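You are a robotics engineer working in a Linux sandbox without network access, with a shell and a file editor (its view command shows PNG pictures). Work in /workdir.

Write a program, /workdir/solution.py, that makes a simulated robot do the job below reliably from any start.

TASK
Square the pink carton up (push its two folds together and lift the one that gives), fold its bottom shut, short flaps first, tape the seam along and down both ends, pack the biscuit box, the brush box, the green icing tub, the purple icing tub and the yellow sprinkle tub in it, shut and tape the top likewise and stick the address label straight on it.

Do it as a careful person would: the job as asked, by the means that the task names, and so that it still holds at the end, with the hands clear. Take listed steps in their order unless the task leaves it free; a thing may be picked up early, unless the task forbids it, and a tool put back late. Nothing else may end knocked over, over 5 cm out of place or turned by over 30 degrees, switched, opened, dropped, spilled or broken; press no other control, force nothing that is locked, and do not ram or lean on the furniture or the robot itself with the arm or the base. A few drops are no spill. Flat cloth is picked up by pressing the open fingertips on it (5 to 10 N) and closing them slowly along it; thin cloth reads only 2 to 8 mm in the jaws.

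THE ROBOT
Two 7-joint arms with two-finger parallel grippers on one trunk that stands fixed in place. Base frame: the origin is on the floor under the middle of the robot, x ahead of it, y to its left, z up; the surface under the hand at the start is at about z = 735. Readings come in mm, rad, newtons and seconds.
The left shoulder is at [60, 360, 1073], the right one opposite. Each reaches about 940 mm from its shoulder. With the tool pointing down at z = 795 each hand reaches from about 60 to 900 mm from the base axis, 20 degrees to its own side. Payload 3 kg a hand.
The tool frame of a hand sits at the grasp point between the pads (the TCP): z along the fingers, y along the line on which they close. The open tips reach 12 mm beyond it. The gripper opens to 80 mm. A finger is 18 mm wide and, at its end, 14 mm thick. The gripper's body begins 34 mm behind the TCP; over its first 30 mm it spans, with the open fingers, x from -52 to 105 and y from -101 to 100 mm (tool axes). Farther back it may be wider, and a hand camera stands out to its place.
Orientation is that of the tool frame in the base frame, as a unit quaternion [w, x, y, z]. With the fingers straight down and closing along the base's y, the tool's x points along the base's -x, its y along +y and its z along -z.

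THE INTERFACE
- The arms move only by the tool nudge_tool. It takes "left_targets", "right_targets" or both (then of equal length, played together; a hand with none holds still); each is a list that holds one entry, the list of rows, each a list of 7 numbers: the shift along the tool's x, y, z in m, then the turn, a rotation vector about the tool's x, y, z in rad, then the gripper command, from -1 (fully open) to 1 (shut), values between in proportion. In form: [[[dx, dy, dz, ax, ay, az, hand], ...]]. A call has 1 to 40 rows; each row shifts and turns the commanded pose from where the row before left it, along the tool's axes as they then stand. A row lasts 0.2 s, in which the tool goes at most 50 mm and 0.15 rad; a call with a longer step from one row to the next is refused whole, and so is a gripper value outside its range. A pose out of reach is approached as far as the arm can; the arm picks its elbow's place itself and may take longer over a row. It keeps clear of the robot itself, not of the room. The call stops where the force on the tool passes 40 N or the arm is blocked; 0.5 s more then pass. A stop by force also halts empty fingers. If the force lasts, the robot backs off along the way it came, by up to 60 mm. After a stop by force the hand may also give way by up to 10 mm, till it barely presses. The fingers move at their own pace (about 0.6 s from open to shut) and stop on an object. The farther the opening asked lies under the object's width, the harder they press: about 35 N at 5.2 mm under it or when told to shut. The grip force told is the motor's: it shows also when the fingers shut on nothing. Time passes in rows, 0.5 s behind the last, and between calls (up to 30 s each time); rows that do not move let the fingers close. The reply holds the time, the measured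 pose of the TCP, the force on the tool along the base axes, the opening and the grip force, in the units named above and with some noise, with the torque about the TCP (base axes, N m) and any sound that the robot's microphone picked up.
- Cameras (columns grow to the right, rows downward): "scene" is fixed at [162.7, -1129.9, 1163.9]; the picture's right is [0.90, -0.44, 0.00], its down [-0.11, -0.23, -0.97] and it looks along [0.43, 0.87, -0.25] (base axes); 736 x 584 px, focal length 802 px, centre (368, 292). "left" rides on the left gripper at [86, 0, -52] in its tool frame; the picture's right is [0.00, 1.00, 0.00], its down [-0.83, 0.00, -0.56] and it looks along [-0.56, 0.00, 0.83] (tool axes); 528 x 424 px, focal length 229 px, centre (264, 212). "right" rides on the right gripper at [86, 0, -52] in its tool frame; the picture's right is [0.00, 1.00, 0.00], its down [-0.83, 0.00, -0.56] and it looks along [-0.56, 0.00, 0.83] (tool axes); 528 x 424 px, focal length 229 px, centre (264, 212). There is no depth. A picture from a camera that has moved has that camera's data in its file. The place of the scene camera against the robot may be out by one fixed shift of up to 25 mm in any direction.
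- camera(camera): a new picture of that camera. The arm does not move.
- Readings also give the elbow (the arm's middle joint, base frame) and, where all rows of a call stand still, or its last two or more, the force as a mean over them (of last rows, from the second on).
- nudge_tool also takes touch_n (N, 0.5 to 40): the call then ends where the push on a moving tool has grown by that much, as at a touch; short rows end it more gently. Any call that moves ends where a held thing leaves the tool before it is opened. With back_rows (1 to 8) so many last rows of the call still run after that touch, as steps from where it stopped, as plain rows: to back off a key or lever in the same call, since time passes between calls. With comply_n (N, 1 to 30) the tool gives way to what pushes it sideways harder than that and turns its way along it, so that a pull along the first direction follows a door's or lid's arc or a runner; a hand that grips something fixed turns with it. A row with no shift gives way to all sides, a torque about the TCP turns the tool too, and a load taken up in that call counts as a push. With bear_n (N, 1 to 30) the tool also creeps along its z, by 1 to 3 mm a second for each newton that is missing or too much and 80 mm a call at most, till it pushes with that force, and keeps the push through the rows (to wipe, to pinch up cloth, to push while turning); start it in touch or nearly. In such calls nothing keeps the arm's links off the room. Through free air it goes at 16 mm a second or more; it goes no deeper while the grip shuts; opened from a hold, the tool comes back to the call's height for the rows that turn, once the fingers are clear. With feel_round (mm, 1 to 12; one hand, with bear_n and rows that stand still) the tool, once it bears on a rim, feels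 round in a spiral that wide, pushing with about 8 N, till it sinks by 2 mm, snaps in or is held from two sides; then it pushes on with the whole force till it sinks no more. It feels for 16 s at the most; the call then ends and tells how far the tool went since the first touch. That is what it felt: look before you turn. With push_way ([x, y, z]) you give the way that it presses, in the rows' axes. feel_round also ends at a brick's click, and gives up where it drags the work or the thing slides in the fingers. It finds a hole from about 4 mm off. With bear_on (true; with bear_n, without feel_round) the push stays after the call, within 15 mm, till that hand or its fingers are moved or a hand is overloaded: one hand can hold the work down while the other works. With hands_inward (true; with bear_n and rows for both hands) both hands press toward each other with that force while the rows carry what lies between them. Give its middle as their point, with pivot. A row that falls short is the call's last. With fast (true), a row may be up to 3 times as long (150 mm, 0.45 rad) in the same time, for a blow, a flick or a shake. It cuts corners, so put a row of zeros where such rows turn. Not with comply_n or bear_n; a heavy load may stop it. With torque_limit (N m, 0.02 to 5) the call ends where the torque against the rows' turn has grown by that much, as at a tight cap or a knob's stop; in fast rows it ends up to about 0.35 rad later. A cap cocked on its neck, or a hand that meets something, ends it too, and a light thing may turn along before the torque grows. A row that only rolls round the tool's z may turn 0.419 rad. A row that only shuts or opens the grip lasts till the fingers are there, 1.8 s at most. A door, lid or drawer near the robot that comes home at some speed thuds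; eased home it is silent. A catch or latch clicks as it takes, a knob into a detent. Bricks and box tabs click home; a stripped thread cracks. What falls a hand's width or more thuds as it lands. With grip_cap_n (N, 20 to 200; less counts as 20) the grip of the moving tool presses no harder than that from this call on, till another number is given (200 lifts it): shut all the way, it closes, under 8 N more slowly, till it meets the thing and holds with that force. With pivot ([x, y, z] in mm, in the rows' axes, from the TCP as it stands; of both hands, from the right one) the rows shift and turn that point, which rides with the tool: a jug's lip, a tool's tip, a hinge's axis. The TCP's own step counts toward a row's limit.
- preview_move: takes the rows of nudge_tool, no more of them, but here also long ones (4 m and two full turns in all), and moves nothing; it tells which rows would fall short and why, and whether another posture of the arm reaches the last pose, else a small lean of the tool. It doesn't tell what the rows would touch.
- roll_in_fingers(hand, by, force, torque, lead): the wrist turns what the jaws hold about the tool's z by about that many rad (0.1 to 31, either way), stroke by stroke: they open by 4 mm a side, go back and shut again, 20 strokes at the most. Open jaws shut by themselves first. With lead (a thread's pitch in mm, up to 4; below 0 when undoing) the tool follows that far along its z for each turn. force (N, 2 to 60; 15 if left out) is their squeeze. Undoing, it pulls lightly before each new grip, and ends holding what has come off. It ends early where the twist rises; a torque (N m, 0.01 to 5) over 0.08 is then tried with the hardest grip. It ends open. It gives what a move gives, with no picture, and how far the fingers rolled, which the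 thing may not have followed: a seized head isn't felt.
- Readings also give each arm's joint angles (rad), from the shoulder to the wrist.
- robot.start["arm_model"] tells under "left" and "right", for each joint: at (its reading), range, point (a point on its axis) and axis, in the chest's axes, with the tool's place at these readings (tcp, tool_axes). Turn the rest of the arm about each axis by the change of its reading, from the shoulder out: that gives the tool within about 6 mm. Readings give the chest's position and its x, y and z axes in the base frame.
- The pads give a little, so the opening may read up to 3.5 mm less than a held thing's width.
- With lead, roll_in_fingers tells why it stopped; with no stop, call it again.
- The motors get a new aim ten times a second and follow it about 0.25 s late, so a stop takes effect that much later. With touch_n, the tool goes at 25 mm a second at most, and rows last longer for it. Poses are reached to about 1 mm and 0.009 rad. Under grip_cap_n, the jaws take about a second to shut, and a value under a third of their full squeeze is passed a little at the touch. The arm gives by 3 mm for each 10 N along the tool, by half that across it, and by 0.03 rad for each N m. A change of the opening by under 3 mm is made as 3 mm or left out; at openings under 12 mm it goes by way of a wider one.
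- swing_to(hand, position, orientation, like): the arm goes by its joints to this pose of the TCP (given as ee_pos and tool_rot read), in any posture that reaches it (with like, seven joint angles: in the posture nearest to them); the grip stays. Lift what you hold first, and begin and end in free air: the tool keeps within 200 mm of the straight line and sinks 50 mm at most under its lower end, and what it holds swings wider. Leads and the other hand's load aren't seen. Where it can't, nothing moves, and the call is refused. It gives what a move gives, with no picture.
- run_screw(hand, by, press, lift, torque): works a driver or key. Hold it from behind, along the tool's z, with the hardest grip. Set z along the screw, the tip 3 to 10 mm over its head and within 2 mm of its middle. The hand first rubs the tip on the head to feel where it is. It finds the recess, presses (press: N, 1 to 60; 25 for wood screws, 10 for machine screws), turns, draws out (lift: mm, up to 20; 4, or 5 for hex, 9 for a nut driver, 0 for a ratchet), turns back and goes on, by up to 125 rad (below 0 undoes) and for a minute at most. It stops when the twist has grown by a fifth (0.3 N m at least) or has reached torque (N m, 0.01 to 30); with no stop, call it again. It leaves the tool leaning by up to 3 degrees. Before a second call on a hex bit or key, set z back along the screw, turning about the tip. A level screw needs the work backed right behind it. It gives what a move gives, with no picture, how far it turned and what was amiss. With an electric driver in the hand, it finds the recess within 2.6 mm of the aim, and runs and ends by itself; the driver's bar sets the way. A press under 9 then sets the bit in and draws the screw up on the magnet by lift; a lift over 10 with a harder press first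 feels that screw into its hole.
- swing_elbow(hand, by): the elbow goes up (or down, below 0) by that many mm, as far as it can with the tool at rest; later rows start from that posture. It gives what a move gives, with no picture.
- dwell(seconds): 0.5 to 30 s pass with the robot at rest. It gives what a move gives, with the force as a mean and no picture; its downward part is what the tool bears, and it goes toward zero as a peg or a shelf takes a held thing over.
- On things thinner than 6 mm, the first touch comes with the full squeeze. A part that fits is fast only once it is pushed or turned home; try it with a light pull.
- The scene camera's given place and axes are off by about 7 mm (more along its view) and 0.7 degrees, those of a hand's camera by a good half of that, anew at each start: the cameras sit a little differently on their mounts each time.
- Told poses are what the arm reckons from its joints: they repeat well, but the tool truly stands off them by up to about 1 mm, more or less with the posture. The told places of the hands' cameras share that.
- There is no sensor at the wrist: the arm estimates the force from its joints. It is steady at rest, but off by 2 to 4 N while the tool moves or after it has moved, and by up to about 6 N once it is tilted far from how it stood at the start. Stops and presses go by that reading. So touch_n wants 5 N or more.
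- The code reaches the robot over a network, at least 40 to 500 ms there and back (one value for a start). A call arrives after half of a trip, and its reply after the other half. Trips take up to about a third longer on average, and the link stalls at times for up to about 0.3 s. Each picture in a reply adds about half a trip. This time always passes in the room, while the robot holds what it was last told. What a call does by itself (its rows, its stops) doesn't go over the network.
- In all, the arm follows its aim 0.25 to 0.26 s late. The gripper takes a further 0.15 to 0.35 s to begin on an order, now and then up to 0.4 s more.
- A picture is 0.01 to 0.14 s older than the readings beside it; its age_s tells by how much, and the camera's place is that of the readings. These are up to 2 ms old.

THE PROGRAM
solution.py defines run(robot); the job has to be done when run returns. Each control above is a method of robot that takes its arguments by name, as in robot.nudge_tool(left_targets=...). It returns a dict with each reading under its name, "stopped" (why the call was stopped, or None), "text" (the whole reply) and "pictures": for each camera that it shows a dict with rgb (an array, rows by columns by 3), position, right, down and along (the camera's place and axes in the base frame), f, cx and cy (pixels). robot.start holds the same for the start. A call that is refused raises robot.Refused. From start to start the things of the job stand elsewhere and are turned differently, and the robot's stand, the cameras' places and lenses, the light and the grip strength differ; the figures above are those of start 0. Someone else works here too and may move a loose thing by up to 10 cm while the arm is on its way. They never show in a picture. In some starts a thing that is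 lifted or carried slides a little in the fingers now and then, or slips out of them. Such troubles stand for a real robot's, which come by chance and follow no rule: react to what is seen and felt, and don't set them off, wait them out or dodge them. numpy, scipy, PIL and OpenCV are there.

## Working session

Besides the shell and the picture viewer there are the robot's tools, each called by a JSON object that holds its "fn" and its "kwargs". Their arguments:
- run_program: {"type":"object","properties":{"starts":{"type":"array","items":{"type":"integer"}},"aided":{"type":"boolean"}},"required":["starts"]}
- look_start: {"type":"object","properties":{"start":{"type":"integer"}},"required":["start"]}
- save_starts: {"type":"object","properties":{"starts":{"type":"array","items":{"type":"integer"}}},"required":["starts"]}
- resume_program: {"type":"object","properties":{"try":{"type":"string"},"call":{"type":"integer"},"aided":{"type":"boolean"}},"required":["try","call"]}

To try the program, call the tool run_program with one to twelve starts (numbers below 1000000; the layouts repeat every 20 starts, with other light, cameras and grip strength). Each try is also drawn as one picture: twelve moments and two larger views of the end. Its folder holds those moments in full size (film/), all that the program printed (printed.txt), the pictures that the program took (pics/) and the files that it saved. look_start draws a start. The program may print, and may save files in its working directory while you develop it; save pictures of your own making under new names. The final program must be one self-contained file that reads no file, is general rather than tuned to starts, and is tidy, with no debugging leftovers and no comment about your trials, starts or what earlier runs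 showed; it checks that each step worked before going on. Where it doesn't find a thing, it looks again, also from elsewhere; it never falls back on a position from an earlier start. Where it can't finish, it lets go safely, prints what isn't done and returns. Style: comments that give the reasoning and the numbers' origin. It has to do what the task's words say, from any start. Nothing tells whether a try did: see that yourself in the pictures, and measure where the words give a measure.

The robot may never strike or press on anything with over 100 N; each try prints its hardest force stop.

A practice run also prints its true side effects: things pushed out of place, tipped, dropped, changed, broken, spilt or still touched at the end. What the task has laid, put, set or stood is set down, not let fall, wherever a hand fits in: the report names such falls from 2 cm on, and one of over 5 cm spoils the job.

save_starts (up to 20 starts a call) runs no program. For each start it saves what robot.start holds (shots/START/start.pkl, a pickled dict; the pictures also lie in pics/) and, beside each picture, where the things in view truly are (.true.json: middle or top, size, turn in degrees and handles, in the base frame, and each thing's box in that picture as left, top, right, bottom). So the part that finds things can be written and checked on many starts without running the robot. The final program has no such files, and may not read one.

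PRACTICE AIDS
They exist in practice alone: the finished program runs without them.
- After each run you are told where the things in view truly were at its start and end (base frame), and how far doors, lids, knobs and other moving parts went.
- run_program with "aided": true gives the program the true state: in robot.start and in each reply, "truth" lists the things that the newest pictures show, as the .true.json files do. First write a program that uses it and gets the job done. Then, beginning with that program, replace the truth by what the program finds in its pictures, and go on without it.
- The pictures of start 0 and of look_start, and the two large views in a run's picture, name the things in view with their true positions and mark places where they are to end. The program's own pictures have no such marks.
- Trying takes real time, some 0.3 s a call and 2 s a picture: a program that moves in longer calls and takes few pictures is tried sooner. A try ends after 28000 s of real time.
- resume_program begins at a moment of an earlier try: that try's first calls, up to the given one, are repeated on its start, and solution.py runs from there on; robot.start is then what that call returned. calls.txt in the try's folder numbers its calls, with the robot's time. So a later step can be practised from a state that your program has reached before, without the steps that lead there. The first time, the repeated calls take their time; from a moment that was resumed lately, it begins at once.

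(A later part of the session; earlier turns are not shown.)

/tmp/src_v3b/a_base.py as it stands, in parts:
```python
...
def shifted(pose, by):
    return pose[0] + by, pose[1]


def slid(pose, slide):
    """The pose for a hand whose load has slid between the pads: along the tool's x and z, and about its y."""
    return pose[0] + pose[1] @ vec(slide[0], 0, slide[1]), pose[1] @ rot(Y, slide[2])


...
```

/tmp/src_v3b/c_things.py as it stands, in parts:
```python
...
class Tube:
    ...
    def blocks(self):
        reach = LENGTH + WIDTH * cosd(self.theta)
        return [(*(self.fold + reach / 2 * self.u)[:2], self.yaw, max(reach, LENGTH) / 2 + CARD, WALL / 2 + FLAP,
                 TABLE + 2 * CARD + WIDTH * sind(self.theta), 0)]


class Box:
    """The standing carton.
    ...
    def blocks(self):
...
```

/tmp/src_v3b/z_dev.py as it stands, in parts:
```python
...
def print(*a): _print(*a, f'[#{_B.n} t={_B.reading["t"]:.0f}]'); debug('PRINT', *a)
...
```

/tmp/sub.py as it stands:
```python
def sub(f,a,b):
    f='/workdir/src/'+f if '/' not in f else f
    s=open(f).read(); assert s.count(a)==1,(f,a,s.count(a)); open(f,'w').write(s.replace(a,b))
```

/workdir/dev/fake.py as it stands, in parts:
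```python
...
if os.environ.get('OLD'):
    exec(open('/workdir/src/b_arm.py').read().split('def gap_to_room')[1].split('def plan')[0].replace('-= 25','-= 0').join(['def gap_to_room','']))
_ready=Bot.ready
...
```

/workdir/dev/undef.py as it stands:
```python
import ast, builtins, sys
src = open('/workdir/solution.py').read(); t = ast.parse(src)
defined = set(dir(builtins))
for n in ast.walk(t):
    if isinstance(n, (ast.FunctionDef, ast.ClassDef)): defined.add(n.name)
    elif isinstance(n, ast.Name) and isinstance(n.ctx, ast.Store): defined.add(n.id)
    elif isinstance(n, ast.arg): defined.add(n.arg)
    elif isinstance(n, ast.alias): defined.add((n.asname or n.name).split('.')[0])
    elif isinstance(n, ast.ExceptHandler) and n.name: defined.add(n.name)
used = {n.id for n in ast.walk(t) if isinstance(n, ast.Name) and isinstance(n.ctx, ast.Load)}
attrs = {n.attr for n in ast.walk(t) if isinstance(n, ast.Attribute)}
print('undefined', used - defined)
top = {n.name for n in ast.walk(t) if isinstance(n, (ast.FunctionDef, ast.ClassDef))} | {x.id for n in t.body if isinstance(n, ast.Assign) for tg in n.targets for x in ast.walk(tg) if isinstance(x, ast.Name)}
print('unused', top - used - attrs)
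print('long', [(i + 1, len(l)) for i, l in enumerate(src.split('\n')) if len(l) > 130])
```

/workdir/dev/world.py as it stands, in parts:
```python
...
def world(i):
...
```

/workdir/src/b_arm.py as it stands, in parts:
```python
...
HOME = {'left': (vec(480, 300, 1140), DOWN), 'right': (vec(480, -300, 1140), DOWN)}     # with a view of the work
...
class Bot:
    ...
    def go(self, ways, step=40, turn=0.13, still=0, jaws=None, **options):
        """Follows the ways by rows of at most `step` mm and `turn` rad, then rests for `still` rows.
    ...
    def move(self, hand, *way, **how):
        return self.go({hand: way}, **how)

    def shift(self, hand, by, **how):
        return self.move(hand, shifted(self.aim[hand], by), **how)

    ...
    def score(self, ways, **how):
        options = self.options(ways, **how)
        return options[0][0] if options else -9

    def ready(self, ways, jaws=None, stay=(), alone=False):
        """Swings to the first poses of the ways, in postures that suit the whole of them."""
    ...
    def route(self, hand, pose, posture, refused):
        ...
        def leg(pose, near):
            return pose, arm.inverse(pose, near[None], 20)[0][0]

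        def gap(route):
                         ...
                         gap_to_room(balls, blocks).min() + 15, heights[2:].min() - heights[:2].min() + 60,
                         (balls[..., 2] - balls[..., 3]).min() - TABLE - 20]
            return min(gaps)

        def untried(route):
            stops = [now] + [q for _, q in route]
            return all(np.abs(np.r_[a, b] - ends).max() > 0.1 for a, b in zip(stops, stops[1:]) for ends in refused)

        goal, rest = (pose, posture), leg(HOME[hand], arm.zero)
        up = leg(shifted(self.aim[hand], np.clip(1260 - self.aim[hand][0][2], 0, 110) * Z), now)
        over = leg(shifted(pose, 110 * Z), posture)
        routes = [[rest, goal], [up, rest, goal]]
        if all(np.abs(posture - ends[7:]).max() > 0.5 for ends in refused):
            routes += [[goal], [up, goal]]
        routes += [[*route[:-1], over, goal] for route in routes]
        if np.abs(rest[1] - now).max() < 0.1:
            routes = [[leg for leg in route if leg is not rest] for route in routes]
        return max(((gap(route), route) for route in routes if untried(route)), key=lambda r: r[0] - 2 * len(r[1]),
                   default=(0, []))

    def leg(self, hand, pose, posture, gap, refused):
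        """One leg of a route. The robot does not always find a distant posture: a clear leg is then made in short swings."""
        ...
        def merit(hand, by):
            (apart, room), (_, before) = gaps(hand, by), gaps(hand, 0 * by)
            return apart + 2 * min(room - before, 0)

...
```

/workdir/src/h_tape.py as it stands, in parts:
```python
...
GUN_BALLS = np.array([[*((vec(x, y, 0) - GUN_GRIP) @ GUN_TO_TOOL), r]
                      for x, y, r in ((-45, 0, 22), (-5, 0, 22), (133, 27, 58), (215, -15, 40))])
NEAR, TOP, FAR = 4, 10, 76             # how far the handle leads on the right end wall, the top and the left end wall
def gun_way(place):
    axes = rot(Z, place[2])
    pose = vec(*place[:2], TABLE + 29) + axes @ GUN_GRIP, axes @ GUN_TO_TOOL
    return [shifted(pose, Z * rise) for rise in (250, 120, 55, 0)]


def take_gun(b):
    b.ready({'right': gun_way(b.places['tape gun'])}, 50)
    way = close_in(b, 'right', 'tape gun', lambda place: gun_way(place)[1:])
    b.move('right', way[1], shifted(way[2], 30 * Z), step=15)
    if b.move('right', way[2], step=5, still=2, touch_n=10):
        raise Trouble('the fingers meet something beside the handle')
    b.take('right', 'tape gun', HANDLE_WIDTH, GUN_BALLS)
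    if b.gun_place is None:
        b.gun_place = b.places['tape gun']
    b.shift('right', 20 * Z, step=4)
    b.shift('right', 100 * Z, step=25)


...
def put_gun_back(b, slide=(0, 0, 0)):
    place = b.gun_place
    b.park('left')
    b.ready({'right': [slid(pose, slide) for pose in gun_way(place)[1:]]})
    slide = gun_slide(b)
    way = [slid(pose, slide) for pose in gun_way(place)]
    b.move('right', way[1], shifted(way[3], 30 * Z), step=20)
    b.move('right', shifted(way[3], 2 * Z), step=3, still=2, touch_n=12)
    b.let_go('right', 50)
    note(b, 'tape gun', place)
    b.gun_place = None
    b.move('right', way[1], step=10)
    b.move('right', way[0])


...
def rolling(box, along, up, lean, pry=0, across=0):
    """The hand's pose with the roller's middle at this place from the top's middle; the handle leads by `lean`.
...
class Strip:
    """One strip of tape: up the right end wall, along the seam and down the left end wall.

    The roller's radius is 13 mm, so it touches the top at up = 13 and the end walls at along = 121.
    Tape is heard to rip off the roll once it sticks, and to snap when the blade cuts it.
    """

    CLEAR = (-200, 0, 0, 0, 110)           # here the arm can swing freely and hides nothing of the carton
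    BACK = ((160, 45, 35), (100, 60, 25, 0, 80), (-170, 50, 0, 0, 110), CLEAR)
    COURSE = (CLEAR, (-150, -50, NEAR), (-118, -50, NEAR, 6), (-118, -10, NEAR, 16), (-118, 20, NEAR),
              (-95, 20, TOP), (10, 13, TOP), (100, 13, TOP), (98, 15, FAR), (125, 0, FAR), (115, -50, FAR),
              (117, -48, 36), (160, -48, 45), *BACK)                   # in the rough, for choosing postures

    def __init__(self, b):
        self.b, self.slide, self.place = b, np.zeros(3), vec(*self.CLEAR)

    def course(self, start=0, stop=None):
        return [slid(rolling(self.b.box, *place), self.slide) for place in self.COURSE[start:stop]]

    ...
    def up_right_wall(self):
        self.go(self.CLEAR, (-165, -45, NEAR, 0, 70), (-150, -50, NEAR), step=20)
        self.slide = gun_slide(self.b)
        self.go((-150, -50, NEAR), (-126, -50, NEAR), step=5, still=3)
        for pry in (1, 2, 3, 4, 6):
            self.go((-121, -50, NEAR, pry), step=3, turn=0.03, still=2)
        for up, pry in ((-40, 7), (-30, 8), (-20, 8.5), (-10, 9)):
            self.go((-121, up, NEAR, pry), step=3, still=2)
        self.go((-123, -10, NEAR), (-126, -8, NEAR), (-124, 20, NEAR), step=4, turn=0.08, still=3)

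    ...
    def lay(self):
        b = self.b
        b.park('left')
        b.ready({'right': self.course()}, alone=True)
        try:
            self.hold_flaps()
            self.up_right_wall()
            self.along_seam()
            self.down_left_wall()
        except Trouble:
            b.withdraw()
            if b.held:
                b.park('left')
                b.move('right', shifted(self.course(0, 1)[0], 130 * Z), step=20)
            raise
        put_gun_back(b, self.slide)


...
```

```bash
cd /workdir; OMP_NUM_THREADS=1 timeout 500 python3 /tmp/sw2.py "[(-250,100,20,0,110),(-270,60,20,0,110),(-300,60,35,0,110),(-330,60,45,0,110),(-330,100,45,0,100),(-230,100,10,0,90),(-290,30,20,0,100)]" 130
```

```text
(-250, 100, 20, 0, 110)
    0 0 s 0.33 q[-0.3 -0.3  0.4  2.3 -2.3  0.2 -1. ] sink  0 tab 101 cart  30 room 145 xmax 813 H 393 edge 206
    0 1 s 0.28 q[-0.2 -0.2  0.4  2.4 -2.5  0.4 -0.8] sink  0 tab 101 cart  16 room 163 xmax 805 H 320 edge 191
    11 0 s 0.34 q[ 0.5 -0.1 -0.4  2.1 -2.2  0.3 -1.3] sink  0 tab 101 cart  -3 room 188 xmax 815 H 393 edge 177
    11 1 s 0.22 q[ 0.2 -0.  -0.   2.2 -2.5  0.4 -0.9] sink  0 tab 101 cart   3 room 188 xmax 810 H 320 edge 162
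(-270, 60, 20, 0, 110)
    0 0 s 0.33 q[-0.2 -0.3  0.3  2.3 -2.5  0.3 -0.9] sink  0 tab 101 cart  10 room 160 xmax 809 H 353 edge 200
    0 1 s 0.27 q[ 0.4 -0.2 -0.3  2.4 -2.6  0.5 -0.8] sink  0 tab  98 cart   6 room 189 xmax 802 H 280 edge 176
    11 0 s 0.26 q[ 0.1 -0.1 -0.   2.1 -2.4  0.3 -1. ] sink  0 tab 101 cart  -1 room 187 xmax 814 H 353 edge 173
    11 1 s 0.22 q[ 0.2  0.  -0.1  2.2 -2.6  0.4 -0.8] sink  0 tab  99 cart   0 room 189 xmax 807 H 280 edge 152
(-300, 60, 35, 0, 110)
    0 0 s 0.33 q[-0.2 -0.2  0.4  2.4 -2.4  0.4 -1.2] sink  0 tab 101 cart  -0 room 157 xmax 804 H 349 edge 186
    0 1 s 0.28 q[-0.2 -0.1  0.4  2.4 -2.5  0.6 -1.1] sink  0 tab  73 cart  -5 room 173 xmax 800 H 277 edge 162
    11 0 s 0.26 q[ 0.1 -0.1  0.   2.2 -2.3  0.4 -1.3] sink  0 tab 101 cart  -9 room 188 xmax 808 H 349 edge 152
    11 1 s 0.21 q[ 0.1  0.   0.1  2.2 -2.5  0.6 -1.1] sink  0 tab  68 cart  -5 room 190 xmax 804 H 277 edge 130
(-330, 60, 45, 0, 110)
    0 0 s 0.33 q[-0.2 -0.2  0.4  2.4 -2.4  0.5 -1.4] sink  0 tab 101 cart  -3 room 159 xmax 802 H 343 edge 172
    0 1 s 0.27 q[-0.  -0.1  0.3  2.5 -2.5  0.7 -1.2] sink  0 tab  45 cart  -2 room 181 xmax 799 H 270 edge 143
    11 0 s 0.28 q[ 0.1 -0.   0.1  2.2 -2.4  0.5 -1.4] sink  0 tab 101 cart  -6 room 188 xmax 806 H 343 edge 137
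    11 1 s 0.22 q[ 0.6  0.1 -0.4  2.3 -2.5  0.6 -1.2] sink  0 tab  44 cart   6 room 183 xmax 803 H 270 edge 116
(-330, 100, 45, 0, 100)
    0 0 s 0.32 q[-0.2 -0.3  0.4  2.4 -2.3  0.4 -1.5] sink  0 tab 101 cart  -1 room 148 xmax 804 H 383 edge 179
    0 1 s 0.29 q[-0.2 -0.2  0.4  2.5 -2.4  0.6 -1.3] sink  0 tab  86 cart  -6 room 161 xmax 800 H 310 edge 154
    11 0 s 0.35 q[ 0.7 -0.1 -0.5  2.2 -2.3  0.5 -1.6] sink  0 tab 101 cart  -8 room 188 xmax 806 H 383 edge 138
    11 1 s 0.22 q[ 0.3 -0.  -0.1  2.3 -2.4  0.6 -1.4] sink  0 tab  75 cart  -3 room 189 xmax 804 H 310 edge 119
(-230, 100, 10, 0, 90)
    0 0 s 0.33 q[-0.2 -0.3  0.3  2.3 -2.5  0.1 -0.8] sink  0 tab 101 cart  33 room 154 xmax 814 H 391 edge 187
    0 1 s 0.27 q[ 0.3 -0.3 -0.1  2.4 -2.6  0.3 -0.7] sink  0 tab 101 cart  19 room 188 xmax 804 H 318 edge 177
    11 0 s 0.34 q[ 0.5 -0.2 -0.4  2.2 -2.3  0.2 -1. ] sink  0 tab 101 cart   9 room 189 xmax 816 H 391 edge 169
    11 1 s 0.23 q[ 0.8 -0.1 -0.7  2.2 -2.6  0.3 -0.8] sink  0 tab 101 cart  18 room 187 xmax 810 H 318 edge 154
(-290, 30, 20, 0, 100)
    0 0 s 0.29 q[ 0.5 -0.3 -0.4  2.4 -2.5  0.4 -1. ] sink  0 tab 101 cart  11 room 189 xmax 803 H 323 edge 179
    0 1 s 0.17 q[ 0.6 -0.2 -0.5  2.5 -2.7  0.6 -0.8] sink  0 tab  74 cart  20 room 188 xmax 800 H 250 edge 161
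    11 0 s 0.25 q[ 0.7 -0.1 -0.6  2.2 -2.6  0.3 -0.9] sink  0 tab 101 cart   7 room 187 xmax 810 H 323 edge 157
    11 1 s 0.13 q[-0.3  0.   0.4  2.3 -2.7  0.5 -0.7] sink  0 tab  73 cart   8 room 192 xmax 805 H 250 edge 136
```

```bash
cd /workdir; python3 - <<'E'
exec(open('/tmp/sub.py').read())
sub('h_tape.py','''    b.shift('right', 100 * Z, step=25)
''','''    b.shift('right', 130 * Z, step=25)
''')
sub('h_tape.py','''    b.ready({'right': [slid(pose, slide) for pose in gun_way(place)[1:]]})
''','''    b.ready({'right': [slid(shifted(gun_way(place)[-1], rise * Z), slide) for rise in (150, 0)]})
''')
sub('h_tape.py','''    CLEAR = (-200, 0, 0, 0, 110)           # here the arm can swing freely and hides nothing of the carton
    BACK = ((160, 45, 35), (100, 60, 25, 0, 80), (-170, 50, 0, 0, 110), CLEAR)
''','''    CLEAR = (-215, 105, 0, 0, 105)         # here the arm can swing freely and hides nothing of the carton
    BACK = ((160, 45, 35), (100, 65, 25, 0, 70), (-120, 75, 5, 0, 105), CLEAR)
''')
sub('h_tape.py','''self.go(self.CLEAR, (-165, -45, NEAR, 0, 70), (-150, -50, NEAR), step=20)''','''self.go(self.CLEAR, (-150, -50, NEAR), step=20)''')
sub('h_tape.py','''                b.move('right', shifted(self.course(0, 1)[0], 130 * Z), step=20)''','''                b.move('right', *self.course(0, 1), step=20)''')
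sub('b_arm.py','''        return max(((gap(route), route) for route in routes if untried(route)), key=lambda r: r[0] - 2 * len(r[1]),
                   default=(0, []))
''','''        return max(((gap(route), route) for route in routes if untried(route)), key=merit, default=(0, []))
''')
sub('b_arm.py','''        goal, rest = (pose, posture), leg(HOME[hand], arm.zero)
''','''        def merit(choice):                                 # the rest pose lies over the work top's edge: no place for a load
            least, route = choice
            return least - 2 * len(route) - 6 * (hand in self.held and any(leg is rest for leg in route))

        goal, rest = (pose, posture), leg(HOME[hand], arm.zero)
''')
E
dev/b.sh; OMP_NUM_THREADS=1 timeout 300 python3 /tmp/sw.py 11 0 17 5 | cut -c1-200 | grep -v "^       ("
```

```text
layout 11 up False edge 484 gun [ 547. -414.    6.] box [570.  -45.  911.5]
   [ 0.1  0.2 -0.1  2.4  0.3  0.3 -0.4] -> [ 0.5 -0.1 -0.5  2.1 -2.5  0.1 -0.7] table 166 carton 142 things 257 xmax 725
   [ 0.4 -0.1 -0.4  2.1 -2.5  0.1 -0.7] -> [-0.   0.2 -0.1  2.4  0.2  0.3 -0.4] table 166 carton 157 things 257 xmax 725
layout 11 up True edge 484 gun [ 547. -414.    6.] box [570. -55. 839.]
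   low 0.02 ['<module>', 'lay']
   [ 0.1  0.2 -0.1  2.4  0.3  0.3 -0.4] -> [ 0.5 -0.  -0.4  2.1 -2.8  0.2 -0.3] table 166 carton 157 things 430 xmax 707
   [ 0.4 -0.  -0.3  2.1 -2.8  0.2 -0.3] -> [-0.1  0.2  0.   2.4  0.2  0.3 -0.4] table 166 carton 182 things 430 xmax 706
layout 0 up False edge 413 gun [ 544. -407.    3.] box [510.  -45.  911.5]
   [ 0.1  0.2 -0.1  2.4  0.2  0.3 -0.3] -> [ 0.4 -0.3 -0.3  2.3 -2.4  0.2 -0.8] table 166 carton 135 things 204 xmax 692
   [ 0.3 -0.3 -0.2  2.3 -2.4  0.1 -0.7] -> [ 0.   0.1 -0.1  2.4  0.2  0.3 -0.3] table 166 carton 152 things 204 xmax 692
layout 0 up True edge 413 gun [ 544. -407.    3.] box [510. -55. 839.]
   [ 0.1  0.2 -0.1  2.4  0.2  0.3 -0.3] -> [ 0.6 -0.2 -0.5  2.4 -2.7  0.3 -0.5] table 166 carton 153 things 430 xmax 676
   [ 0.5 -0.2 -0.4  2.4 -2.7  0.3 -0.5] -> [-0.1  0.1 -0.   2.5  0.2  0.3 -0.3] table 166 carton 178 things 430 xmax 675
layout 17 up False edge 482 gun [ 587. -388.    8.] box [570.  -45.  911.5]
   [ 0.1  0.2 -0.1  2.3  0.2  0.3 -0.4] -> [ 0.5 -0.1 -0.5  2.1 -2.5  0.1 -0.7] table 166 carton 122 things 204 xmax 743
   [ 0.4 -0.1 -0.4  2.1 -2.5  0.1 -0.7] -> [-0.   0.2 -0.   2.3  0.2  0.3 -0.3] table 166 carton 137 things 204 xmax 743
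layout 17 up True edge 482 gun [ 587. -388.    8.] box [570. -55. 839.]
   low 0.02 ['<module>', 'lay']
   [ 0.1  0.2 -0.1  2.3  0.2  0.3 -0.4] -> [ 0.3 -0.  -0.2  2.1 -2.8  0.2 -0.3] table 166 carton 141 things 430 xmax 726
   low 0.05 ['lay', 'hold_flaps']
   [ 0.2 -0.  -0.1  2.1 -2.8  0.2 -0.3] -> [-0.1  0.2  0.1  2.3  0.1  0.3 -0.3] table 166 carton 166 things 430 xmax 724
layout 5 up False edge 428 gun [ 502. -341.    4.] box [510.  -45.  911.5]
   [ 0.   0.   0.   2.6  0.   0.2 -0. ] -> [ 0.3 -0.3 -0.3  2.3 -2.4  0.1 -0.7] table 166 carton 79 things 221 xmax 661
   [ 0.3 -0.3 -0.2  2.3 -2.5  0.1 -0.7] -> [-0.1  0.   0.1  2.6  0.   0.2 -0. ] table 166 carton 96 things 221 xmax 661
layout 5 up True edge 428 gun [ 502. -341.    4.] box [510. -55. 839.]
   [ 0.   0.   0.   2.6  0.   0.2 -0. ] -> [ 0.7 -0.3 -0.6  2.4 -2.7  0.3 -0.6] table 166 carton 108 things 430 xmax 640
   [ 0.6 -0.3 -0.5  2.4 -2.7  0.3 -0.5] -> [ 0.1  0.  -0.   2.6  0.   0.2 -0.1] table 166 carton 131 things 430 xmax 640
```

```bash
cd /workdir; OMP_NUM_THREADS=1 timeout 500 python3 /tmp/sw2.py "[(-235,115,10,0,100),(-250,120,12,0,100),(-225,125,6,0,100),(-265,115,15,0,100)]" 150
```

```text
(-235, 115, 10, 0, 100)
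    0 0 s 0.33 q[-0.2 -0.3  0.3  2.2 -2.4  0.1 -0.8] sink  0 tab 121 cart  58 room 155 xmax 816 H 406 edge 197
    0 1 s 0.27 q[ 0.2 -0.3 -0.1  2.4 -2.5  0.3 -0.7] sink  0 tab 121 cart  45 room 188 xmax 805 H 333 edge 190
    11 0 s 0.35 q[ 0.6 -0.2 -0.5  2.1 -2.2  0.2 -1.1] sink  0 tab 121 cart  36 room 189 xmax 818 H 406 edge 181
    11 1 s 0.21 q[ 0.5 -0.1 -0.4  2.2 -2.6  0.3 -0.7] sink  0 tab 121 cart  41 room 188 xmax 812 H 333 edge 169
(-250, 120, 12, 0, 100)
    0 0 s 0.32 q[-0.2 -0.3  0.2  2.2 -2.4  0.1 -0.9] sink  0 tab 121 cart  63 room 157 xmax 816 H 411 edge 197
    0 1 s 0.27 q[ 0.2 -0.3 -0.1  2.4 -2.5  0.3 -0.8] sink  0 tab 121 cart  49 room 188 xmax 805 H 339 edge 191
    11 0 s 0.35 q[ 0.5 -0.2 -0.5  2.1 -2.2  0.2 -1.2] sink  0 tab 121 cart  41 room 189 xmax 818 H 411 edge 181
    11 1 s 0.23 q[ 0.8 -0.1 -0.7  2.2 -2.5  0.3 -0.8] sink  0 tab 121 cart  48 room 188 xmax 812 H 339 edge 168
(-225, 125, 6, 0, 100)
    0 0 s 0.33 q[-0.2 -0.3  0.2  2.2 -2.4  0.  -0.7] sink  0 tab 121 cart  68 room 161 xmax 819 H 414 edge 197
    0 1 s 0.27 q[ 0.5 -0.3 -0.4  2.4 -2.5  0.3 -0.8] sink  0 tab 121 cart  57 room 189 xmax 806 H 341 edge 191
    11 0 s 0.35 q[ 0.6 -0.2 -0.5  2.1 -2.2  0.1 -1.1] sink  0 tab 121 cart  51 room 189 xmax 821 H 414 edge 183
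    11 1 s 0.22 q[ 0.7 -0.1 -0.6  2.2 -2.6  0.3 -0.7] sink  0 tab 121 cart  56 room 188 xmax 814 H 341 edge 173
(-265, 115, 15, 0, 100)
    0 0 s 0.33 q[-0.2 -0.3  0.2  2.2 -2.4  0.1 -0.9] sink  0 tab 121 cart  57 room 156 xmax 815 H 407 edge 197
    0 1 s 0.27 q[ 0.2 -0.3 -0.1  2.4 -2.6  0.3 -0.8] sink  0 tab 121 cart  45 room 188 xmax 804 H 334 edge 189
    11 0 s 0.34 q[ 0.5 -0.2 -0.4  2.1 -2.3  0.2 -1.2] sink  0 tab 121 cart  35 room 189 xmax 817 H 407 edge 180
    11 1 s 0.23 q[ 0.8 -0.1 -0.7  2.2 -2.5  0.3 -0.9] sink  0 tab 121 cart  43 room 188 xmax 811 H 334 edge 166
```

```bash
cd /workdir; python3 - <<'E'
exec(open('/tmp/sub.py').read())
sub('h_tape.py','''    CLEAR = (-215, 105, 0, 0, 105)         # here the arm can swing freely and hides nothing of the carton
    BACK = ((160, 45, 35), (100, 65, 25, 0, 70), (-120, 75, 5, 0, 105), CLEAR)
''','''    CLEAR = (-235, 112, 10, 0, 100)        # here the arm can swing freely and hides nothing of the carton
    BACK = ((160, 45, 35), (100, 65, 25, 0, 70), (-120, 80, 15, 0, 100), CLEAR)
''')
E
dev/b.sh; python3 dev/undef.py | head -2; OMP_NUM_THREADS=1 timeout 550 python3 dev/fake.py 3:0 5:0.02 17:0 | grep -v "^==" | head -40
```

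```text
undefined set()
unused {'__init__', '_'}
LAYOUT 3
The carton is packed, taped and labelled.
LAYOUT 5
While squaring the carton up: a hand meets something beside the carton.
While squaring the carton up: fake stop.
While squaring the carton up: the fold does not give.
While squaring the carton up: the fold does not give.
While squaring the carton up: fake stop.
While taping the bottom: fake stop.
While packing the green icing tub: fake stop.
While packing the green icing tub: the hand meets something above the green icing tub.
While packing the green icing tub: the hand meets something above the green icing tub.
While packing the green icing tub: the green icing tub does not go in.
While packing the purple icing tub: the purple icing tub does not go in.
While packing the yellow sprinkle tub: the hand meets something above the yellow sprinkle tub.
   route left -19 1 ['home', 'rest', 'ready'] [ 480.  300. 1140.] [ 0.1 -0.4  0.1  2.3  0.   1.2  0.1] [ 580.  420. 1200.]
While packing the biscuit box: fake stop.
While packing the biscuit box: the biscuit box does not go in.
While taping the top: fake stop.
The carton is packed, taped and labelled.
LAYOUT 17
moved
   low -0.01 ['seal', 'lay']
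   low 0.0 ['down_left_wall', 'bear']
The carton is packed, taped and labelled.
```

```bash
cd /workdir; cat > /tmp/sw3.py <<'E'
exec(open('/workdir/dev/world.py').read())
b=world(17); b.blocks.pop('tape gun'); b.arms['right'].load=GUN_BALLS
for x in (450,510,570,600):
  for up in (False,True):
   for yaw in (86,94):
    box=Box(x,-50,yaw,up,0,(90,90,60,60)); C=Strip.COURSE
    print(x,up,yaw,[round(float(b.score({'right':[rolling(box,*c) for c in cc]},alone=True)),2) for cc in (C,C[:14],C[:15],C[:16],((-170,130,0),*C[1:14]),((-170,130,0),*C[1:14],(100,80,25),(-190,130,0)))])
E
OMP_NUM_THREADS=1 timeout 500 python3 /tmp/sw3.py
```

```text
450 False 86 [0.13, 0.13, 0.13, 0.13, 0.13, 0.13]
450 False 94 [0.18, 0.2, 0.2, 0.18, 0.2, 0.17]
450 True 86 [0.11, 0.11, 0.11, 0.11, 0.1, 0.1]
450 True 94 [0.14, 0.15, 0.15, 0.15, 0.16, 0.16]
510 False 86 [0.3, 0.3, 0.3, 0.3, 0.29, 0.29]
510 False 94 [0.3, 0.3, 0.3, 0.3, 0.3, 0.3]
510 True 86 [0.26, 0.26, 0.26, 0.26, 0.26, 0.26]
510 True 94 [0.18, 0.18, 0.18, 0.18, 0.18, 0.18]
570 False 86 [0.35, 0.35, 0.35, 0.35, 0.35, 0.35]
570 False 94 [0.2, 0.29, 0.29, 0.2, 0.23, 0.23]
570 True 86 [0.19, 0.19, 0.19, 0.19, 0.19, 0.19]
570 True 94 [0.08, 0.08, 0.08, 0.08, 0.11, 0.11]
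600 False 86 [0.3, 0.3, 0.3, 0.3, 0.3, 0.3]
600 False 94 [0.27, 0.27, 0.27, 0.27, 0.19, 0.19]
600 True 86 [0.09, 0.09, 0.09, 0.09, 0.11, 0.11]
600 True 94 [0.07, 0.07, 0.07, 0.07, 0.07, 0.07]
```

{"fn": "run_program", "kwargs": {"starts": [441,442,443,444,445,446,447,448,449,450,8,440]}}

```text
start 441: the program ran to its end; ended at 1110 s after 597 calls; force stops 0; side effects: none; picture: runs/098_start441/film.png
truly, at the start (base frame, mm): pink carton middle [438.0, 55.0, 737.0], turned -83.0 degrees; biscuit box middle [682.0, 77.0, 752.0], turned 6.0 degrees; pink carton inside top [394.0, 49.0, 813.0], turned -83.0 degrees; brush box middle [627.0, 212.0, 745.0], turned 7.0 degrees; green icing tub middle [692.0, -3.0, 753.0], turned 65.0 degrees; purple icing tub middle [405.0, 297.0, 753.0], turned -7.0 degrees; yellow sprinkle tub middle [390.0, 446.0, 753.0], turned 109.0 degrees; address label middle [575.0, 345.0, 810.0], turned -108.0 degrees; pink carton back top flap middle [545.0, -82.0, 746.0], turned to 0.0 degrees (shut 90.0, open 0.0); pink carton front top flap middle [526.0, 66.0, 737.0], turned to 0.0 degrees (shut 90.0, open 0.0); pink carton left top flap middle [518.0, 96.0, 743.0], turned to 0.0 degrees (shut 90.0, open 0.0); label feeder middle [600.0, 337.0, 772.0], turned -108.0 degrees; pink carton back wall middle [457.0, -94.0, 746.0], turned to 178.0 degrees (shut 90.0, open 0.0); pink carton right wall middle [461.0, -124.0, 739.0], turned to 2.0 degrees (shut 90.0, open 0.0); pink carton left wall middle [434.0, 85.0, 743.0], turned to 2.0 degrees (shut 90.0, open 0.0); red tape gun middle [519.0, -265.0, 764.0], turned 13.0 degrees
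truly, at the end (base frame, mm): pink carton middle [532.0, -25.0, 787.0], turned -92.0 degrees; address label middle [493.0, -16.0, 840.0], turned 178.0 degrees; pink carton right top flap middle [452.0, -92.0, 832.0], turned to 93.1 degrees (shut 90.0, open 0.0); red tape gun middle [525.0, -270.0, 764.0], turned 13.0 degrees; label feeder middle [599.0, 337.0, 772.0], turned -108.0 degrees; pink carton right wall middle [452.0, -130.0, 787.0], turned to 88.8 degrees (shut 90.0, open 0.0); pink carton left top flap middle [459.0, 46.0, 830.0], turned to 95.5 degrees (shut 90.0, open 0.0); pink carton front top flap middle [494.0, -23.0, 838.0], turned to 90.5 degrees (shut 90.0, open 0.0); pink carton back top flap middle [417.0, -23.0, 838.0], turned to 90.0 degrees (shut 90.0, open 0.0); pink carton left wall middle [460.0, 84.0, 787.0], turned to 88.8 degrees (shut 90.0, open 0.0)
truly, parts that move: pink carton back top flap turns from 90 (shut) to 0 (open) degrees: 0 at the start, -124.1 to 90.5 on the way, 90 at the end; pink carton front top flap turns from 90 (shut) to 0 (open) degrees: 0 at the start, -125.6 to 90.6 on the way, 90.5 at the end; pink carton left top flap turns from 90 (shut) to 0 (open) degrees: 0 at the start, -124.9 to 158.6 on the way, 95.5 at the end; pink carton back wall turns from 90 (shut) to 0 (open) degrees: 178 at the start, 45.1 to 178 on the way, 91.2 at the end; pink carton right wall turns from 90 (shut) to 0 (open) degrees: 2 at the start, 2 to 134.9 on the way, 88.8 at the end; pink carton left wall turns from 90 (shut) to 0 (open) degrees: 2 at the start, 2 to 134.9 on the way, 88.8 at the end; pink carton back bottom flap turns from 90 (shut) to 0 (open) degrees: 0 at the start, -102.1 to 90.4 on the way, 90 at the end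; pink carton right bottom flap turns from 90 (shut) to 0 (open) degrees: -0 at the start, -0 to 153.1 on the way, 89.7 at the end
label at [ 6.3 34.4  0.9] [#597 t=1110]
The carton is packed, taped and labelled. [#597 t=1110]

start 442: the program ran to its end; ended at 1154 s after 603 calls; force stops 0; side effects: parcel gun on the floor; picture: runs/098_start442/film.png
truly, at the start (base frame, mm): pink carton middle [515.0, 115.0, 737.0], turned -90.0 degrees; biscuit box middle [782.0, 221.0, 752.0], turned -108.0 degrees; pink carton inside top [470.0, 115.0, 813.0], turned -90.0 degrees; brush box middle [704.0, -9.0, 745.0], turned -72.0 degrees; green icing tub middle [723.0, -145.0, 753.0], turned 170.0 degrees; purple icing tub middle [518.0, 286.0, 753.0], turned -159.0 degrees; yellow sprinkle tub middle [407.0, 414.0, 753.0], turned -58.0 degrees; address label middle [630.0, 345.0, 810.0], turned -90.0 degrees; label feeder middle [656.0, 345.0, 772.0], turned -90.0 degrees; pink carton back wall middle [515.0, -35.0, 746.0], turned to 178.0 degrees (shut 90.0, open 0.0); pink carton back bottom flap middle [426.0, -35.0, 746.0], turned to 0.0 degrees (shut 90.0, open 0.0); pink carton right wall middle [515.0, -65.0, 739.0], turned to 2.0 degrees (shut 90.0, open 0.0); pink carton right bottom flap middle [430.0, -65.0, 739.0], turned to -0.0 degrees (shut 90.0, open 0.0); pink carton back top flap middle [604.0, -35.0, 746.0], turned to 0.0 degrees (shut 90.0, open 0.0); pink carton right top flap middle [600.0, -65.0, 739.0], turned to -0.0 degrees (shut 90.0, open 0.0); pink carton front bottom flap middle [426.0, 115.0, 737.0], turned to 0.0 degrees (shut 90.0, open 0.0)
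truly, at the end (base frame, mm): pink carton middle [585.0, -50.0, 787.0], turned -90.0 degrees; biscuit box middle [512.0, -52.0, 795.0], turned 1.0 degrees; brush box middle [511.0, -53.0, 822.0], turned -179.0 degrees; address label middle [630.0, 345.0, 810.0], turned -90.0 degrees; pink carton right top flap middle [507.0, -121.0, 831.0], turned to 94.9 degrees (shut 90.0, open 0.0); pink carton back top flap middle [452.0, -55.0, 870.0], turned to 33.3 degrees (shut 90.0, open 0.0); pink carton front top flap middle [565.0, -50.0, 871.0], turned to 30.0 degrees (shut 90.0, open 0.0); pink carton right wall middle [508.0, -159.0, 787.0], turned to 88.3 degrees (shut 90.0, open 0.0); label feeder middle [656.0, 345.0, 772.0], turned -90.0 degrees; pink carton left top flap middle [509.0, 16.0, 831.0], turned to 94.0 degrees (shut 90.0, open 0.0); pink carton left wall middle [507.0, 54.0, 787.0], turned to 88.3 degrees (shut 90.0, open 0.0); pink carton back wall middle [431.0, -55.0, 787.0], turned to 91.7 degrees (shut 90.0, open 0.0)
truly, parts that move: pink carton back wall turns from 90 (shut) to 0 (open) degrees: 178 at the start, 45 to 178 on the way, 91.7 at the end; pink carton back bottom flap turns from 90 (shut) to 0 (open) degrees: 0 at the start, -100.5 to 90.4 on the way, 90.1 at the end; pink carton right wall turns from 90 (shut) to 0 (open) degrees: 2 at the start, 2 to 135 on the way, 88.3 at the end; pink carton right bottom flap turns from 90 (shut) to 0 (open) degrees: -0 at the start, -0 to 154.3 on the way, 89.7 at the end; pink carton back top flap turns from 90 (shut) to 0 (open) degrees: 0 at the start, -126.2 to 84.8 on the way, 33.3 at the end; pink carton right top flap turns from 90 (shut) to 0 (open) degrees: -0 at the start, -123.1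 to 157.4 on the way, 94.9 at the end; pink carton front bottom flap turns from 90 (shut) to 0 (open) degrees: 0 at the start, -101.2 to 90.4 on the way, 90.2 at the end; pink carton left wall turns from 90 (shut) to 0 (open) degrees: 2 at the start, 2 to 135 on the way, 88.3 at the end
While taping the bottom: the tape gun has slipped out of the hand. [#180 t=358]
The tape gun has been dropped and is not seen, so it is not put back. [#206 t=409]
While taping the top: the tape gun is not seen. [#425 t=779]
While taping the top: the tape gun is not seen. [#449 t=829]
While taping the top: the tape gun is not seen. [#474 t=881]
While taping the top: the tape gun is not seen. [#499 t=932]
While taping the top: the tape gun is not seen. [#524 t=985]
While taping the top: the tape gun is not seen. [#549 t=1039]
While taping the top: the tape gun is not seen. [#574 t=1093]
While taping the top: the tape gun is not seen. [#599 t=1148]
Not done: taping the top, sticking the label on. [#600 t=1150]

start 443: the program ran to its end; ended at 1145 s after 667 calls; force stops 0; side effects: none; picture: runs/098_start443/film.png
truly, at the start (base frame, mm): pink carton middle [575.0, 47.0, 737.0], turned -108.0 degrees; biscuit box middle [782.0, 119.0, 752.0], turned 71.0 degrees; pink carton inside top [532.0, 61.0, 813.0], turned -108.0 degrees; brush box middle [743.0, -155.0, 745.0], turned -101.0 degrees; green icing tub middle [659.0, -251.0, 753.0], turned -113.0 degrees; purple icing tub middle [681.0, 390.0, 753.0], turned -175.0 degrees; yellow sprinkle tub middle [529.0, 249.0, 753.0], turned 26.0 degrees; address label middle [728.0, 269.0, 810.0], turned -99.0 degrees; pink carton right wall middle [520.0, -125.0, 739.0], turned to 2.0 degrees (shut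 90.0, open 0.0); pink carton back wall middle [529.0, -96.0, 746.0], turned to 178.0 degrees (shut 90.0, open 0.0); pink carton right bottom flap middle [439.0, -99.0, 739.0], turned to -0.0 degrees (shut 90.0, open 0.0); pink carton back bottom flap middle [445.0, -69.0, 746.0], turned to 0.0 degrees (shut 90.0, open 0.0); pink carton right top flap middle [601.0, -150.0, 739.0], turned to -0.0 degrees (shut 90.0, open 0.0); pink carton back top flap middle [614.0, -123.0, 746.0], turned to 0.0 degrees (shut 90.0, open 0.0); label feeder middle [754.0, 265.0, 772.0], turned -99.0 degrees; red tape gun middle [611.0, -379.0, 764.0], turned 4.0 degrees
truly, at the end (base frame, mm): pink carton middle [593.0, -31.0, 787.0], turned -95.0 degrees; address label middle [550.0, -26.0, 840.0], turned 175.0 degrees; pink carton right top flap middle [509.0, -95.0, 831.0], turned to 94.0 degrees (shut 90.0, open 0.0); pink carton right wall middle [507.0, -133.0, 787.0], turned to 87.7 degrees (shut 90.0, open 0.0); pink carton left top flap middle [524.0, 41.0, 832.0], turned to 93.7 degrees (shut 90.0, open 0.0); pink carton back top flap middle [478.0, -26.0, 838.0], turned to 90.1 degrees (shut 90.0, open 0.0); pink carton front top flap middle [555.0, -27.0, 838.0], turned to 90.4 degrees (shut 90.0, open 0.0); red tape gun middle [612.0, -383.0, 764.0], turned 3.0 degrees; pink carton left wall middle [526.0, 80.0, 787.0], turned to 87.7 degrees (shut 90.0, open 0.0); pink carton back wall middle [440.0, -23.0, 787.0], turned to 92.3 degrees (shut 90.0, open 0.0)
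truly, parts that move: pink carton right wall turns from 90 (shut) to 0 (open) degrees: 2 at the start, 2 to 135 on the way, 87.7 at the end; pink carton back wall turns from 90 (shut) to 0 (open) degrees: 178 at the start, 45 to 178 on the way, 92.3 at the end; pink carton right bottom flap turns from 90 (shut) to 0 (open) degrees: -0 at the start, -0 to 152.8 on the way, 89.7 at the end; pink carton back bottom flap turns from 90 (shut) to 0 (open) degrees: 0 at the start, -99.3 to 90.3 on the way, 90 at the end; pink carton right top flap turns from 90 (shut) to 0 (open) degrees: -0 at the start, -123.7 to 156.3 on the way, 94 at the end; pink carton back top flap turns from 90 (shut) to 0 (open) degrees: 0 at the start, -124.7 to 90.5 on the way, 90.1 at the end; pink carton front bottom flap turns from 90 (shut) to 0 (open) degrees: 0 at the start, -100.3 to 90.4 on the way, 90 at the end; pink carton left bottom flap turns from 90 (shut) to 0 (open) degrees: 0 at the start, 0 to 150.1 on the way, 89.7 at the end
While packing the purple icing tub: the purple icing tub has slipped out of the hand. [#303 t=542]
While packing the biscuit box: the biscuit box has slipped out of the hand. [#368 t=636]
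While taping the top: the tape gun has slipped out of the hand. [#503 t=868]
label at [ 8.8 31.6  0.5] [#664 t=1144]
The carton is packed, taped and labelled. [#664 t=1144]

start 444: the program ran to its end; ended at 1002 s after 575 calls; force stops 0; side effects: none; picture: runs/098_start444/film.png
truly, at the start (base frame, mm): pink carton middle [505.0, 48.0, 737.0], turned -88.0 degrees; biscuit box middle [765.0, 119.0, 752.0], turned -30.0 degrees; pink carton inside top [460.0, 46.0, 813.0], turned -88.0 degrees; brush box middle [735.0, -85.0, 745.0], turned -105.0 degrees; green icing tub middle [747.0, -213.0, 753.0], turned -69.0 degrees; purple icing tub middle [537.0, 416.0, 753.0], turned -84.0 degrees; yellow sprinkle tub middle [409.0, 281.0, 753.0], turned -60.0 degrees; address label middle [744.0, 262.0, 810.0], turned -62.0 degrees; pink carton back wall middle [511.0, -102.0, 746.0], turned to 178.0 degrees (shut 90.0, open 0.0); pink carton back top flap middle [600.0, -98.0, 746.0], turned to 0.0 degrees (shut 90.0, open 0.0); pink carton right wall middle [513.0, -132.0, 739.0], turned to 2.0 degrees (shut 90.0, open 0.0); pink carton right top flap middle [597.0, -128.0, 739.0], turned to -0.0 degrees (shut 90.0, open 0.0); pink carton back bottom flap middle [423.0, -106.0, 746.0], turned to 0.0 degrees (shut 90.0, open 0.0); pink carton right bottom flap middle [428.0, -136.0, 739.0], turned to -0.0 degrees (shut 90.0, open 0.0); pink carton front top flap middle [594.0, 52.0, 737.0], turned to 0.0 degrees (shut 90.0, open 0.0); pink carton left wall middle [504.0, 78.0, 743.0], turned to 2.0 degrees (shut 90.0, open 0.0)
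truly, at the end (base frame, mm): pink carton middle [582.0, -30.0, 787.0], turned -93.0 degrees; address label middle [542.0, -24.0, 840.0], turned 177.0 degrees; pink carton right top flap middle [500.0, -96.0, 832.0], turned to 93.9 degrees (shut 90.0, open 0.0); red tape gun middle [541.0, -351.0, 764.0], turned 8.0 degrees; pink carton right wall middle [499.0, -134.0, 787.0], turned to 88.2 degrees (shut 90.0, open 0.0); pink carton left top flap middle [510.0, 41.0, 832.0], turned to 93.9 degrees (shut 90.0, open 0.0); pink carton back top flap middle [466.0, -28.0, 838.0], turned to 90.0 degrees (shut 90.0, open 0.0); pink carton front top flap middle [544.0, -27.0, 838.0], turned to 90.4 degrees (shut 90.0, open 0.0); pink carton left wall middle [511.0, 79.0, 787.0], turned to 88.2 degrees (shut 90.0, open 0.0); pink carton back wall middle [428.0, -26.0, 787.0], turned to 91.8 degrees (shut 90.0, open 0.0)
truly, parts that move: pink carton back wall turns from 90 (shut) to 0 (open) degrees: 178 at the start, 45 to 178 on the way, 91.8 at the end; pink carton back top flap turns from 90 (shut) to 0 (open) degrees: 0 at the start, -124.8 to 90.5 on the way, 90 at the end; pink carton right wall turns from 90 (shut) to 0 (open) degrees: 2 at the start, 2 to 135 on the way, 88.2 at the end; pink carton right top flap turns from 90 (shut) to 0 (open) degrees: -0 at the start, -124 to 156.1 on the way, 93.9 at the end; pink carton back bottom flap turns from 90 (shut) to 0 (open) degrees: 0 at the start, -100.1 to 90.4 on the way, 90 at the end; pink carton right bottom flap turns from 90 (shut) to 0 (open) degrees: -0 at the start, -0 to 154.1 on the way, 89.7 at the end; pink carton front top flap turns from 90 (shut) to 0 (open) degrees: 0 at the start, -123.5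 to 90.4 on the way, 90.4 at the end; pink carton left wall turns from 90 (shut) to 0 (open) degrees: 2 at the start, 2 to 135 on the way, 88.2 at the end
label at [ 2.8 35.1  0.8] [#575 t=1001]
The carton is packed, taped and labelled. [#575 t=1001]

start 445: the program ran to its end; ended at 997 s after 561 calls; force stops 0; side effects: none; picture: runs/098_start445/film.png
truly, at the start (base frame, mm): pink carton middle [582.0, 13.0, 737.0], turned -93.0 degrees; biscuit box middle [791.0, 118.0, 752.0], turned 52.0 degrees; pink carton inside top [538.0, 15.0, 813.0], turned -93.0 degrees; brush box middle [781.0, -79.0, 745.0], turned -85.0 degrees; green icing tub middle [745.0, -205.0, 753.0], turned -90.0 degrees; purple icing tub middle [542.0, 406.0, 753.0], turned -15.0 degrees; yellow sprinkle tub middle [443.0, 236.0, 753.0], turned -104.0 degrees; address label middle [642.0, 274.0, 810.0], turned -82.0 degrees; label feeder middle [668.0, 278.0, 772.0], turned -82.0 degrees; pink carton back bottom flap middle [486.0, -132.0, 746.0], turned to 0.0 degrees (shut 90.0, open 0.0); pink carton back wall middle [575.0, -137.0, 746.0], turned to 178.0 degrees (shut 90.0, open 0.0); pink carton right bottom flap middle [489.0, -163.0, 739.0], turned to -0.0 degrees (shut 90.0, open 0.0); pink carton right wall middle [574.0, -167.0, 739.0], turned to 2.0 degrees (shut 90.0, open 0.0); red tape gun middle [594.0, -317.0, 764.0], turned 4.0 degrees; pink carton back top flap middle [664.0, -141.0, 746.0], turned to 0.0 degrees (shut 90.0, open 0.0); pink carton left bottom flap middle [499.0, 47.0, 743.0], turned to 0.0 degrees (shut 90.0, open 0.0)
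truly, at the end (base frame, mm): pink carton middle [592.0, -45.0, 787.0], turned -92.0 degrees; address label middle [552.0, -41.0, 840.0], turned 178.0 degrees; pink carton right top flap middle [512.0, -113.0, 831.0], turned to 95.2 degrees (shut 90.0, open 0.0); pink carton right wall middle [511.0, -151.0, 787.0], turned to 88.7 degrees (shut 90.0, open 0.0); pink carton back top flap middle [476.0, -44.0, 838.0], turned to 90.0 degrees (shut 90.0, open 0.0); pink carton front top flap middle [553.0, -44.0, 838.0], turned to 90.3 degrees (shut 90.0, open 0.0); red tape gun middle [598.0, -323.0, 764.0], turned 4.0 degrees; pink carton left top flap middle [518.0, 25.0, 833.0], turned to 91.2 degrees (shut 90.0, open 0.0); label feeder middle [668.0, 278.0, 772.0], turned -82.0 degrees; pink carton left wall middle [518.0, 63.0, 787.0], turned to 88.7 degrees (shut 90.0, open 0.0); pink carton back wall middle [438.0, -43.0, 787.0], turned to 91.3 degrees (shut 90.0, open 0.0)
truly, parts that move: pink carton back bottom flap turns from 90 (shut) to 0 (open) degrees: 0 at the start, -99.4 to 90.4 on the way, 90 at the end; pink carton back wall turns from 90 (shut) to 0 (open) degrees: 178 at the start, 45 to 178 on the way, 91.3 at the end; pink carton right bottom flap turns from 90 (shut) to 0 (open) degrees: -0 at the start, -0 to 153.4 on the way, 89.7 at the end; pink carton right wall turns from 90 (shut) to 0 (open) degrees: 2 at the start, 2 to 135 on the way, 88.7 at the end; pink carton back top flap turns from 90 (shut) to 0 (open) degrees: 0 at the start, -123.8 to 90.4 on the way, 90 at the end; pink carton left bottom flap turns from 90 (shut) to 0 (open) degrees: 0 at the start, 0 to 150.1 on the way, 89.7 at the end; pink carton front bottom flap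 turns from 90 (shut) to 0 (open) degrees: 0 at the start, -101 to 90.4 on the way, 90 at the end; pink carton left wall turns from 90 (shut) to 0 (open) degrees: 2 at the start, 2 to 135 on the way, 88.7 at the end
While packing the brush box: the hand meets something above the brush box. [#350 t=620]
label at [ 6.  35.1  0.2] [#561 t=996]
The carton is packed, taped and labelled. [#561 t=996]

start 446: the program ran to its end; ended at 1072 s after 609 calls; force stops 0; side effects: none; picture: runs/098_start446/film.png
truly, at the start (base frame, mm): biscuit box middle [680.0, 30.0, 752.0], turned -112.0 degrees; pink carton inside top [356.0, 39.0, 813.0], turned -95.0 degrees; brush box middle [573.0, -107.0, 745.0], turned 69.0 degrees; green icing tub middle [527.0, -233.0, 753.0], turned -3.0 degrees; purple icing tub middle [413.0, 226.0, 753.0], turned -148.0 degrees; yellow sprinkle tub middle [327.0, 216.0, 753.0], turned -175.0 degrees; address label middle [560.0, 237.0, 810.0], turned -67.0 degrees; label feeder middle [584.0, 248.0, 772.0], turned -67.0 degrees; pink carton back top flap middle [475.0, -122.0, 746.0], turned to 0.0 degrees (shut 90.0, open 0.0); pink carton right top flap middle [468.0, -152.0, 739.0], turned to -0.0 degrees (shut 90.0, open 0.0); pink carton back wall middle [387.0, -114.0, 746.0], turned to 178.0 degrees (shut 90.0, open 0.0); pink carton right wall middle [384.0, -145.0, 739.0], turned to 2.0 degrees (shut 90.0, open 0.0); red tape gun middle [474.0, -389.0, 764.0], turned 11.0 degrees; carton leaflet middle [808.0, -269.0, 868.0], turned -80.0 degrees; pink carton front top flap middle [488.0, 27.0, 737.0], turned to 0.0 degrees (shut 90.0, open 0.0); pink carton left top flap middle [487.0, 57.0,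 743.0], turned to 0.0 degrees (shut 90.0, open 0.0)
truly, at the end (base frame, mm): pink carton middle [526.0, -72.0, 787.0], turned -92.0 degrees; address label middle [483.0, -67.0, 840.0], turned 178.0 degrees; pink carton right top flap middle [446.0, -140.0, 831.0], turned to 94.4 degrees (shut 90.0, open 0.0); pink carton right wall middle [445.0, -178.0, 787.0], turned to 88.7 degrees (shut 90.0, open 0.0); pink carton front top flap middle [488.0, -71.0, 838.0], turned to 90.4 degrees (shut 90.0, open 0.0); pink carton back top flap middle [411.0, -71.0, 838.0], turned to 90.1 degrees (shut 90.0, open 0.0); label feeder middle [584.0, 248.0, 772.0], turned -67.0 degrees; red tape gun middle [472.0, -393.0, 764.0], turned 11.0 degrees; pink carton left top flap middle [453.0, -3.0, 832.0], turned to 92.9 degrees (shut 90.0, open 0.0); pink carton back wall middle [373.0, -70.0, 787.0], turned to 91.3 degrees (shut 90.0, open 0.0); pink carton left wall middle [453.0, 36.0, 787.0], turned to 88.7 degrees (shut 90.0, open 0.0)
truly, parts that move: pink carton back top flap turns from 90 (shut) to 0 (open) degrees: 0 at the start, -126.1 to 90.5 on the way, 90.1 at the end; pink carton right top flap turns from 90 (shut) to 0 (open) degrees: -0 at the start, -124.6 to 156.8 on the way, 94.4 at the end; pink carton back wall turns from 90 (shut) to 0 (open) degrees: 178 at the start, 45 to 178 on the way, 91.3 at the end; pink carton right wall turns from 90 (shut) to 0 (open) degrees: 2 at the start, 2 to 135 on the way, 88.7 at the end; pink carton front top flap turns from 90 (shut) to 0 (open) degrees: 0 at the start, -123.9 to 90.4 on the way, 90.4 at the end; pink carton left top flap turns from 90 (shut) to 0 (open) degrees: 0 at the start, -124.5 to 154.6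 on the way, 92.9 at the end; pink carton left wall turns from 90 (shut) to 0 (open) degrees: 2 at the start, 2 to 135 on the way, 88.7 at the end; pink carton left bottom flap turns from 90 (shut) to 0 (open) degrees: 0 at the start, 0 to 151.7 on the way, 89.7 at the end
label at [ 1.9 30.5 -0.4] [#608 t=1072]
The carton is packed, taped and labelled. [#608 t=1072]

start 447: the program ran to its end; ended at 1136 s after 562 calls; force stops 0; side effects: none; picture: runs/098_start447/film.png
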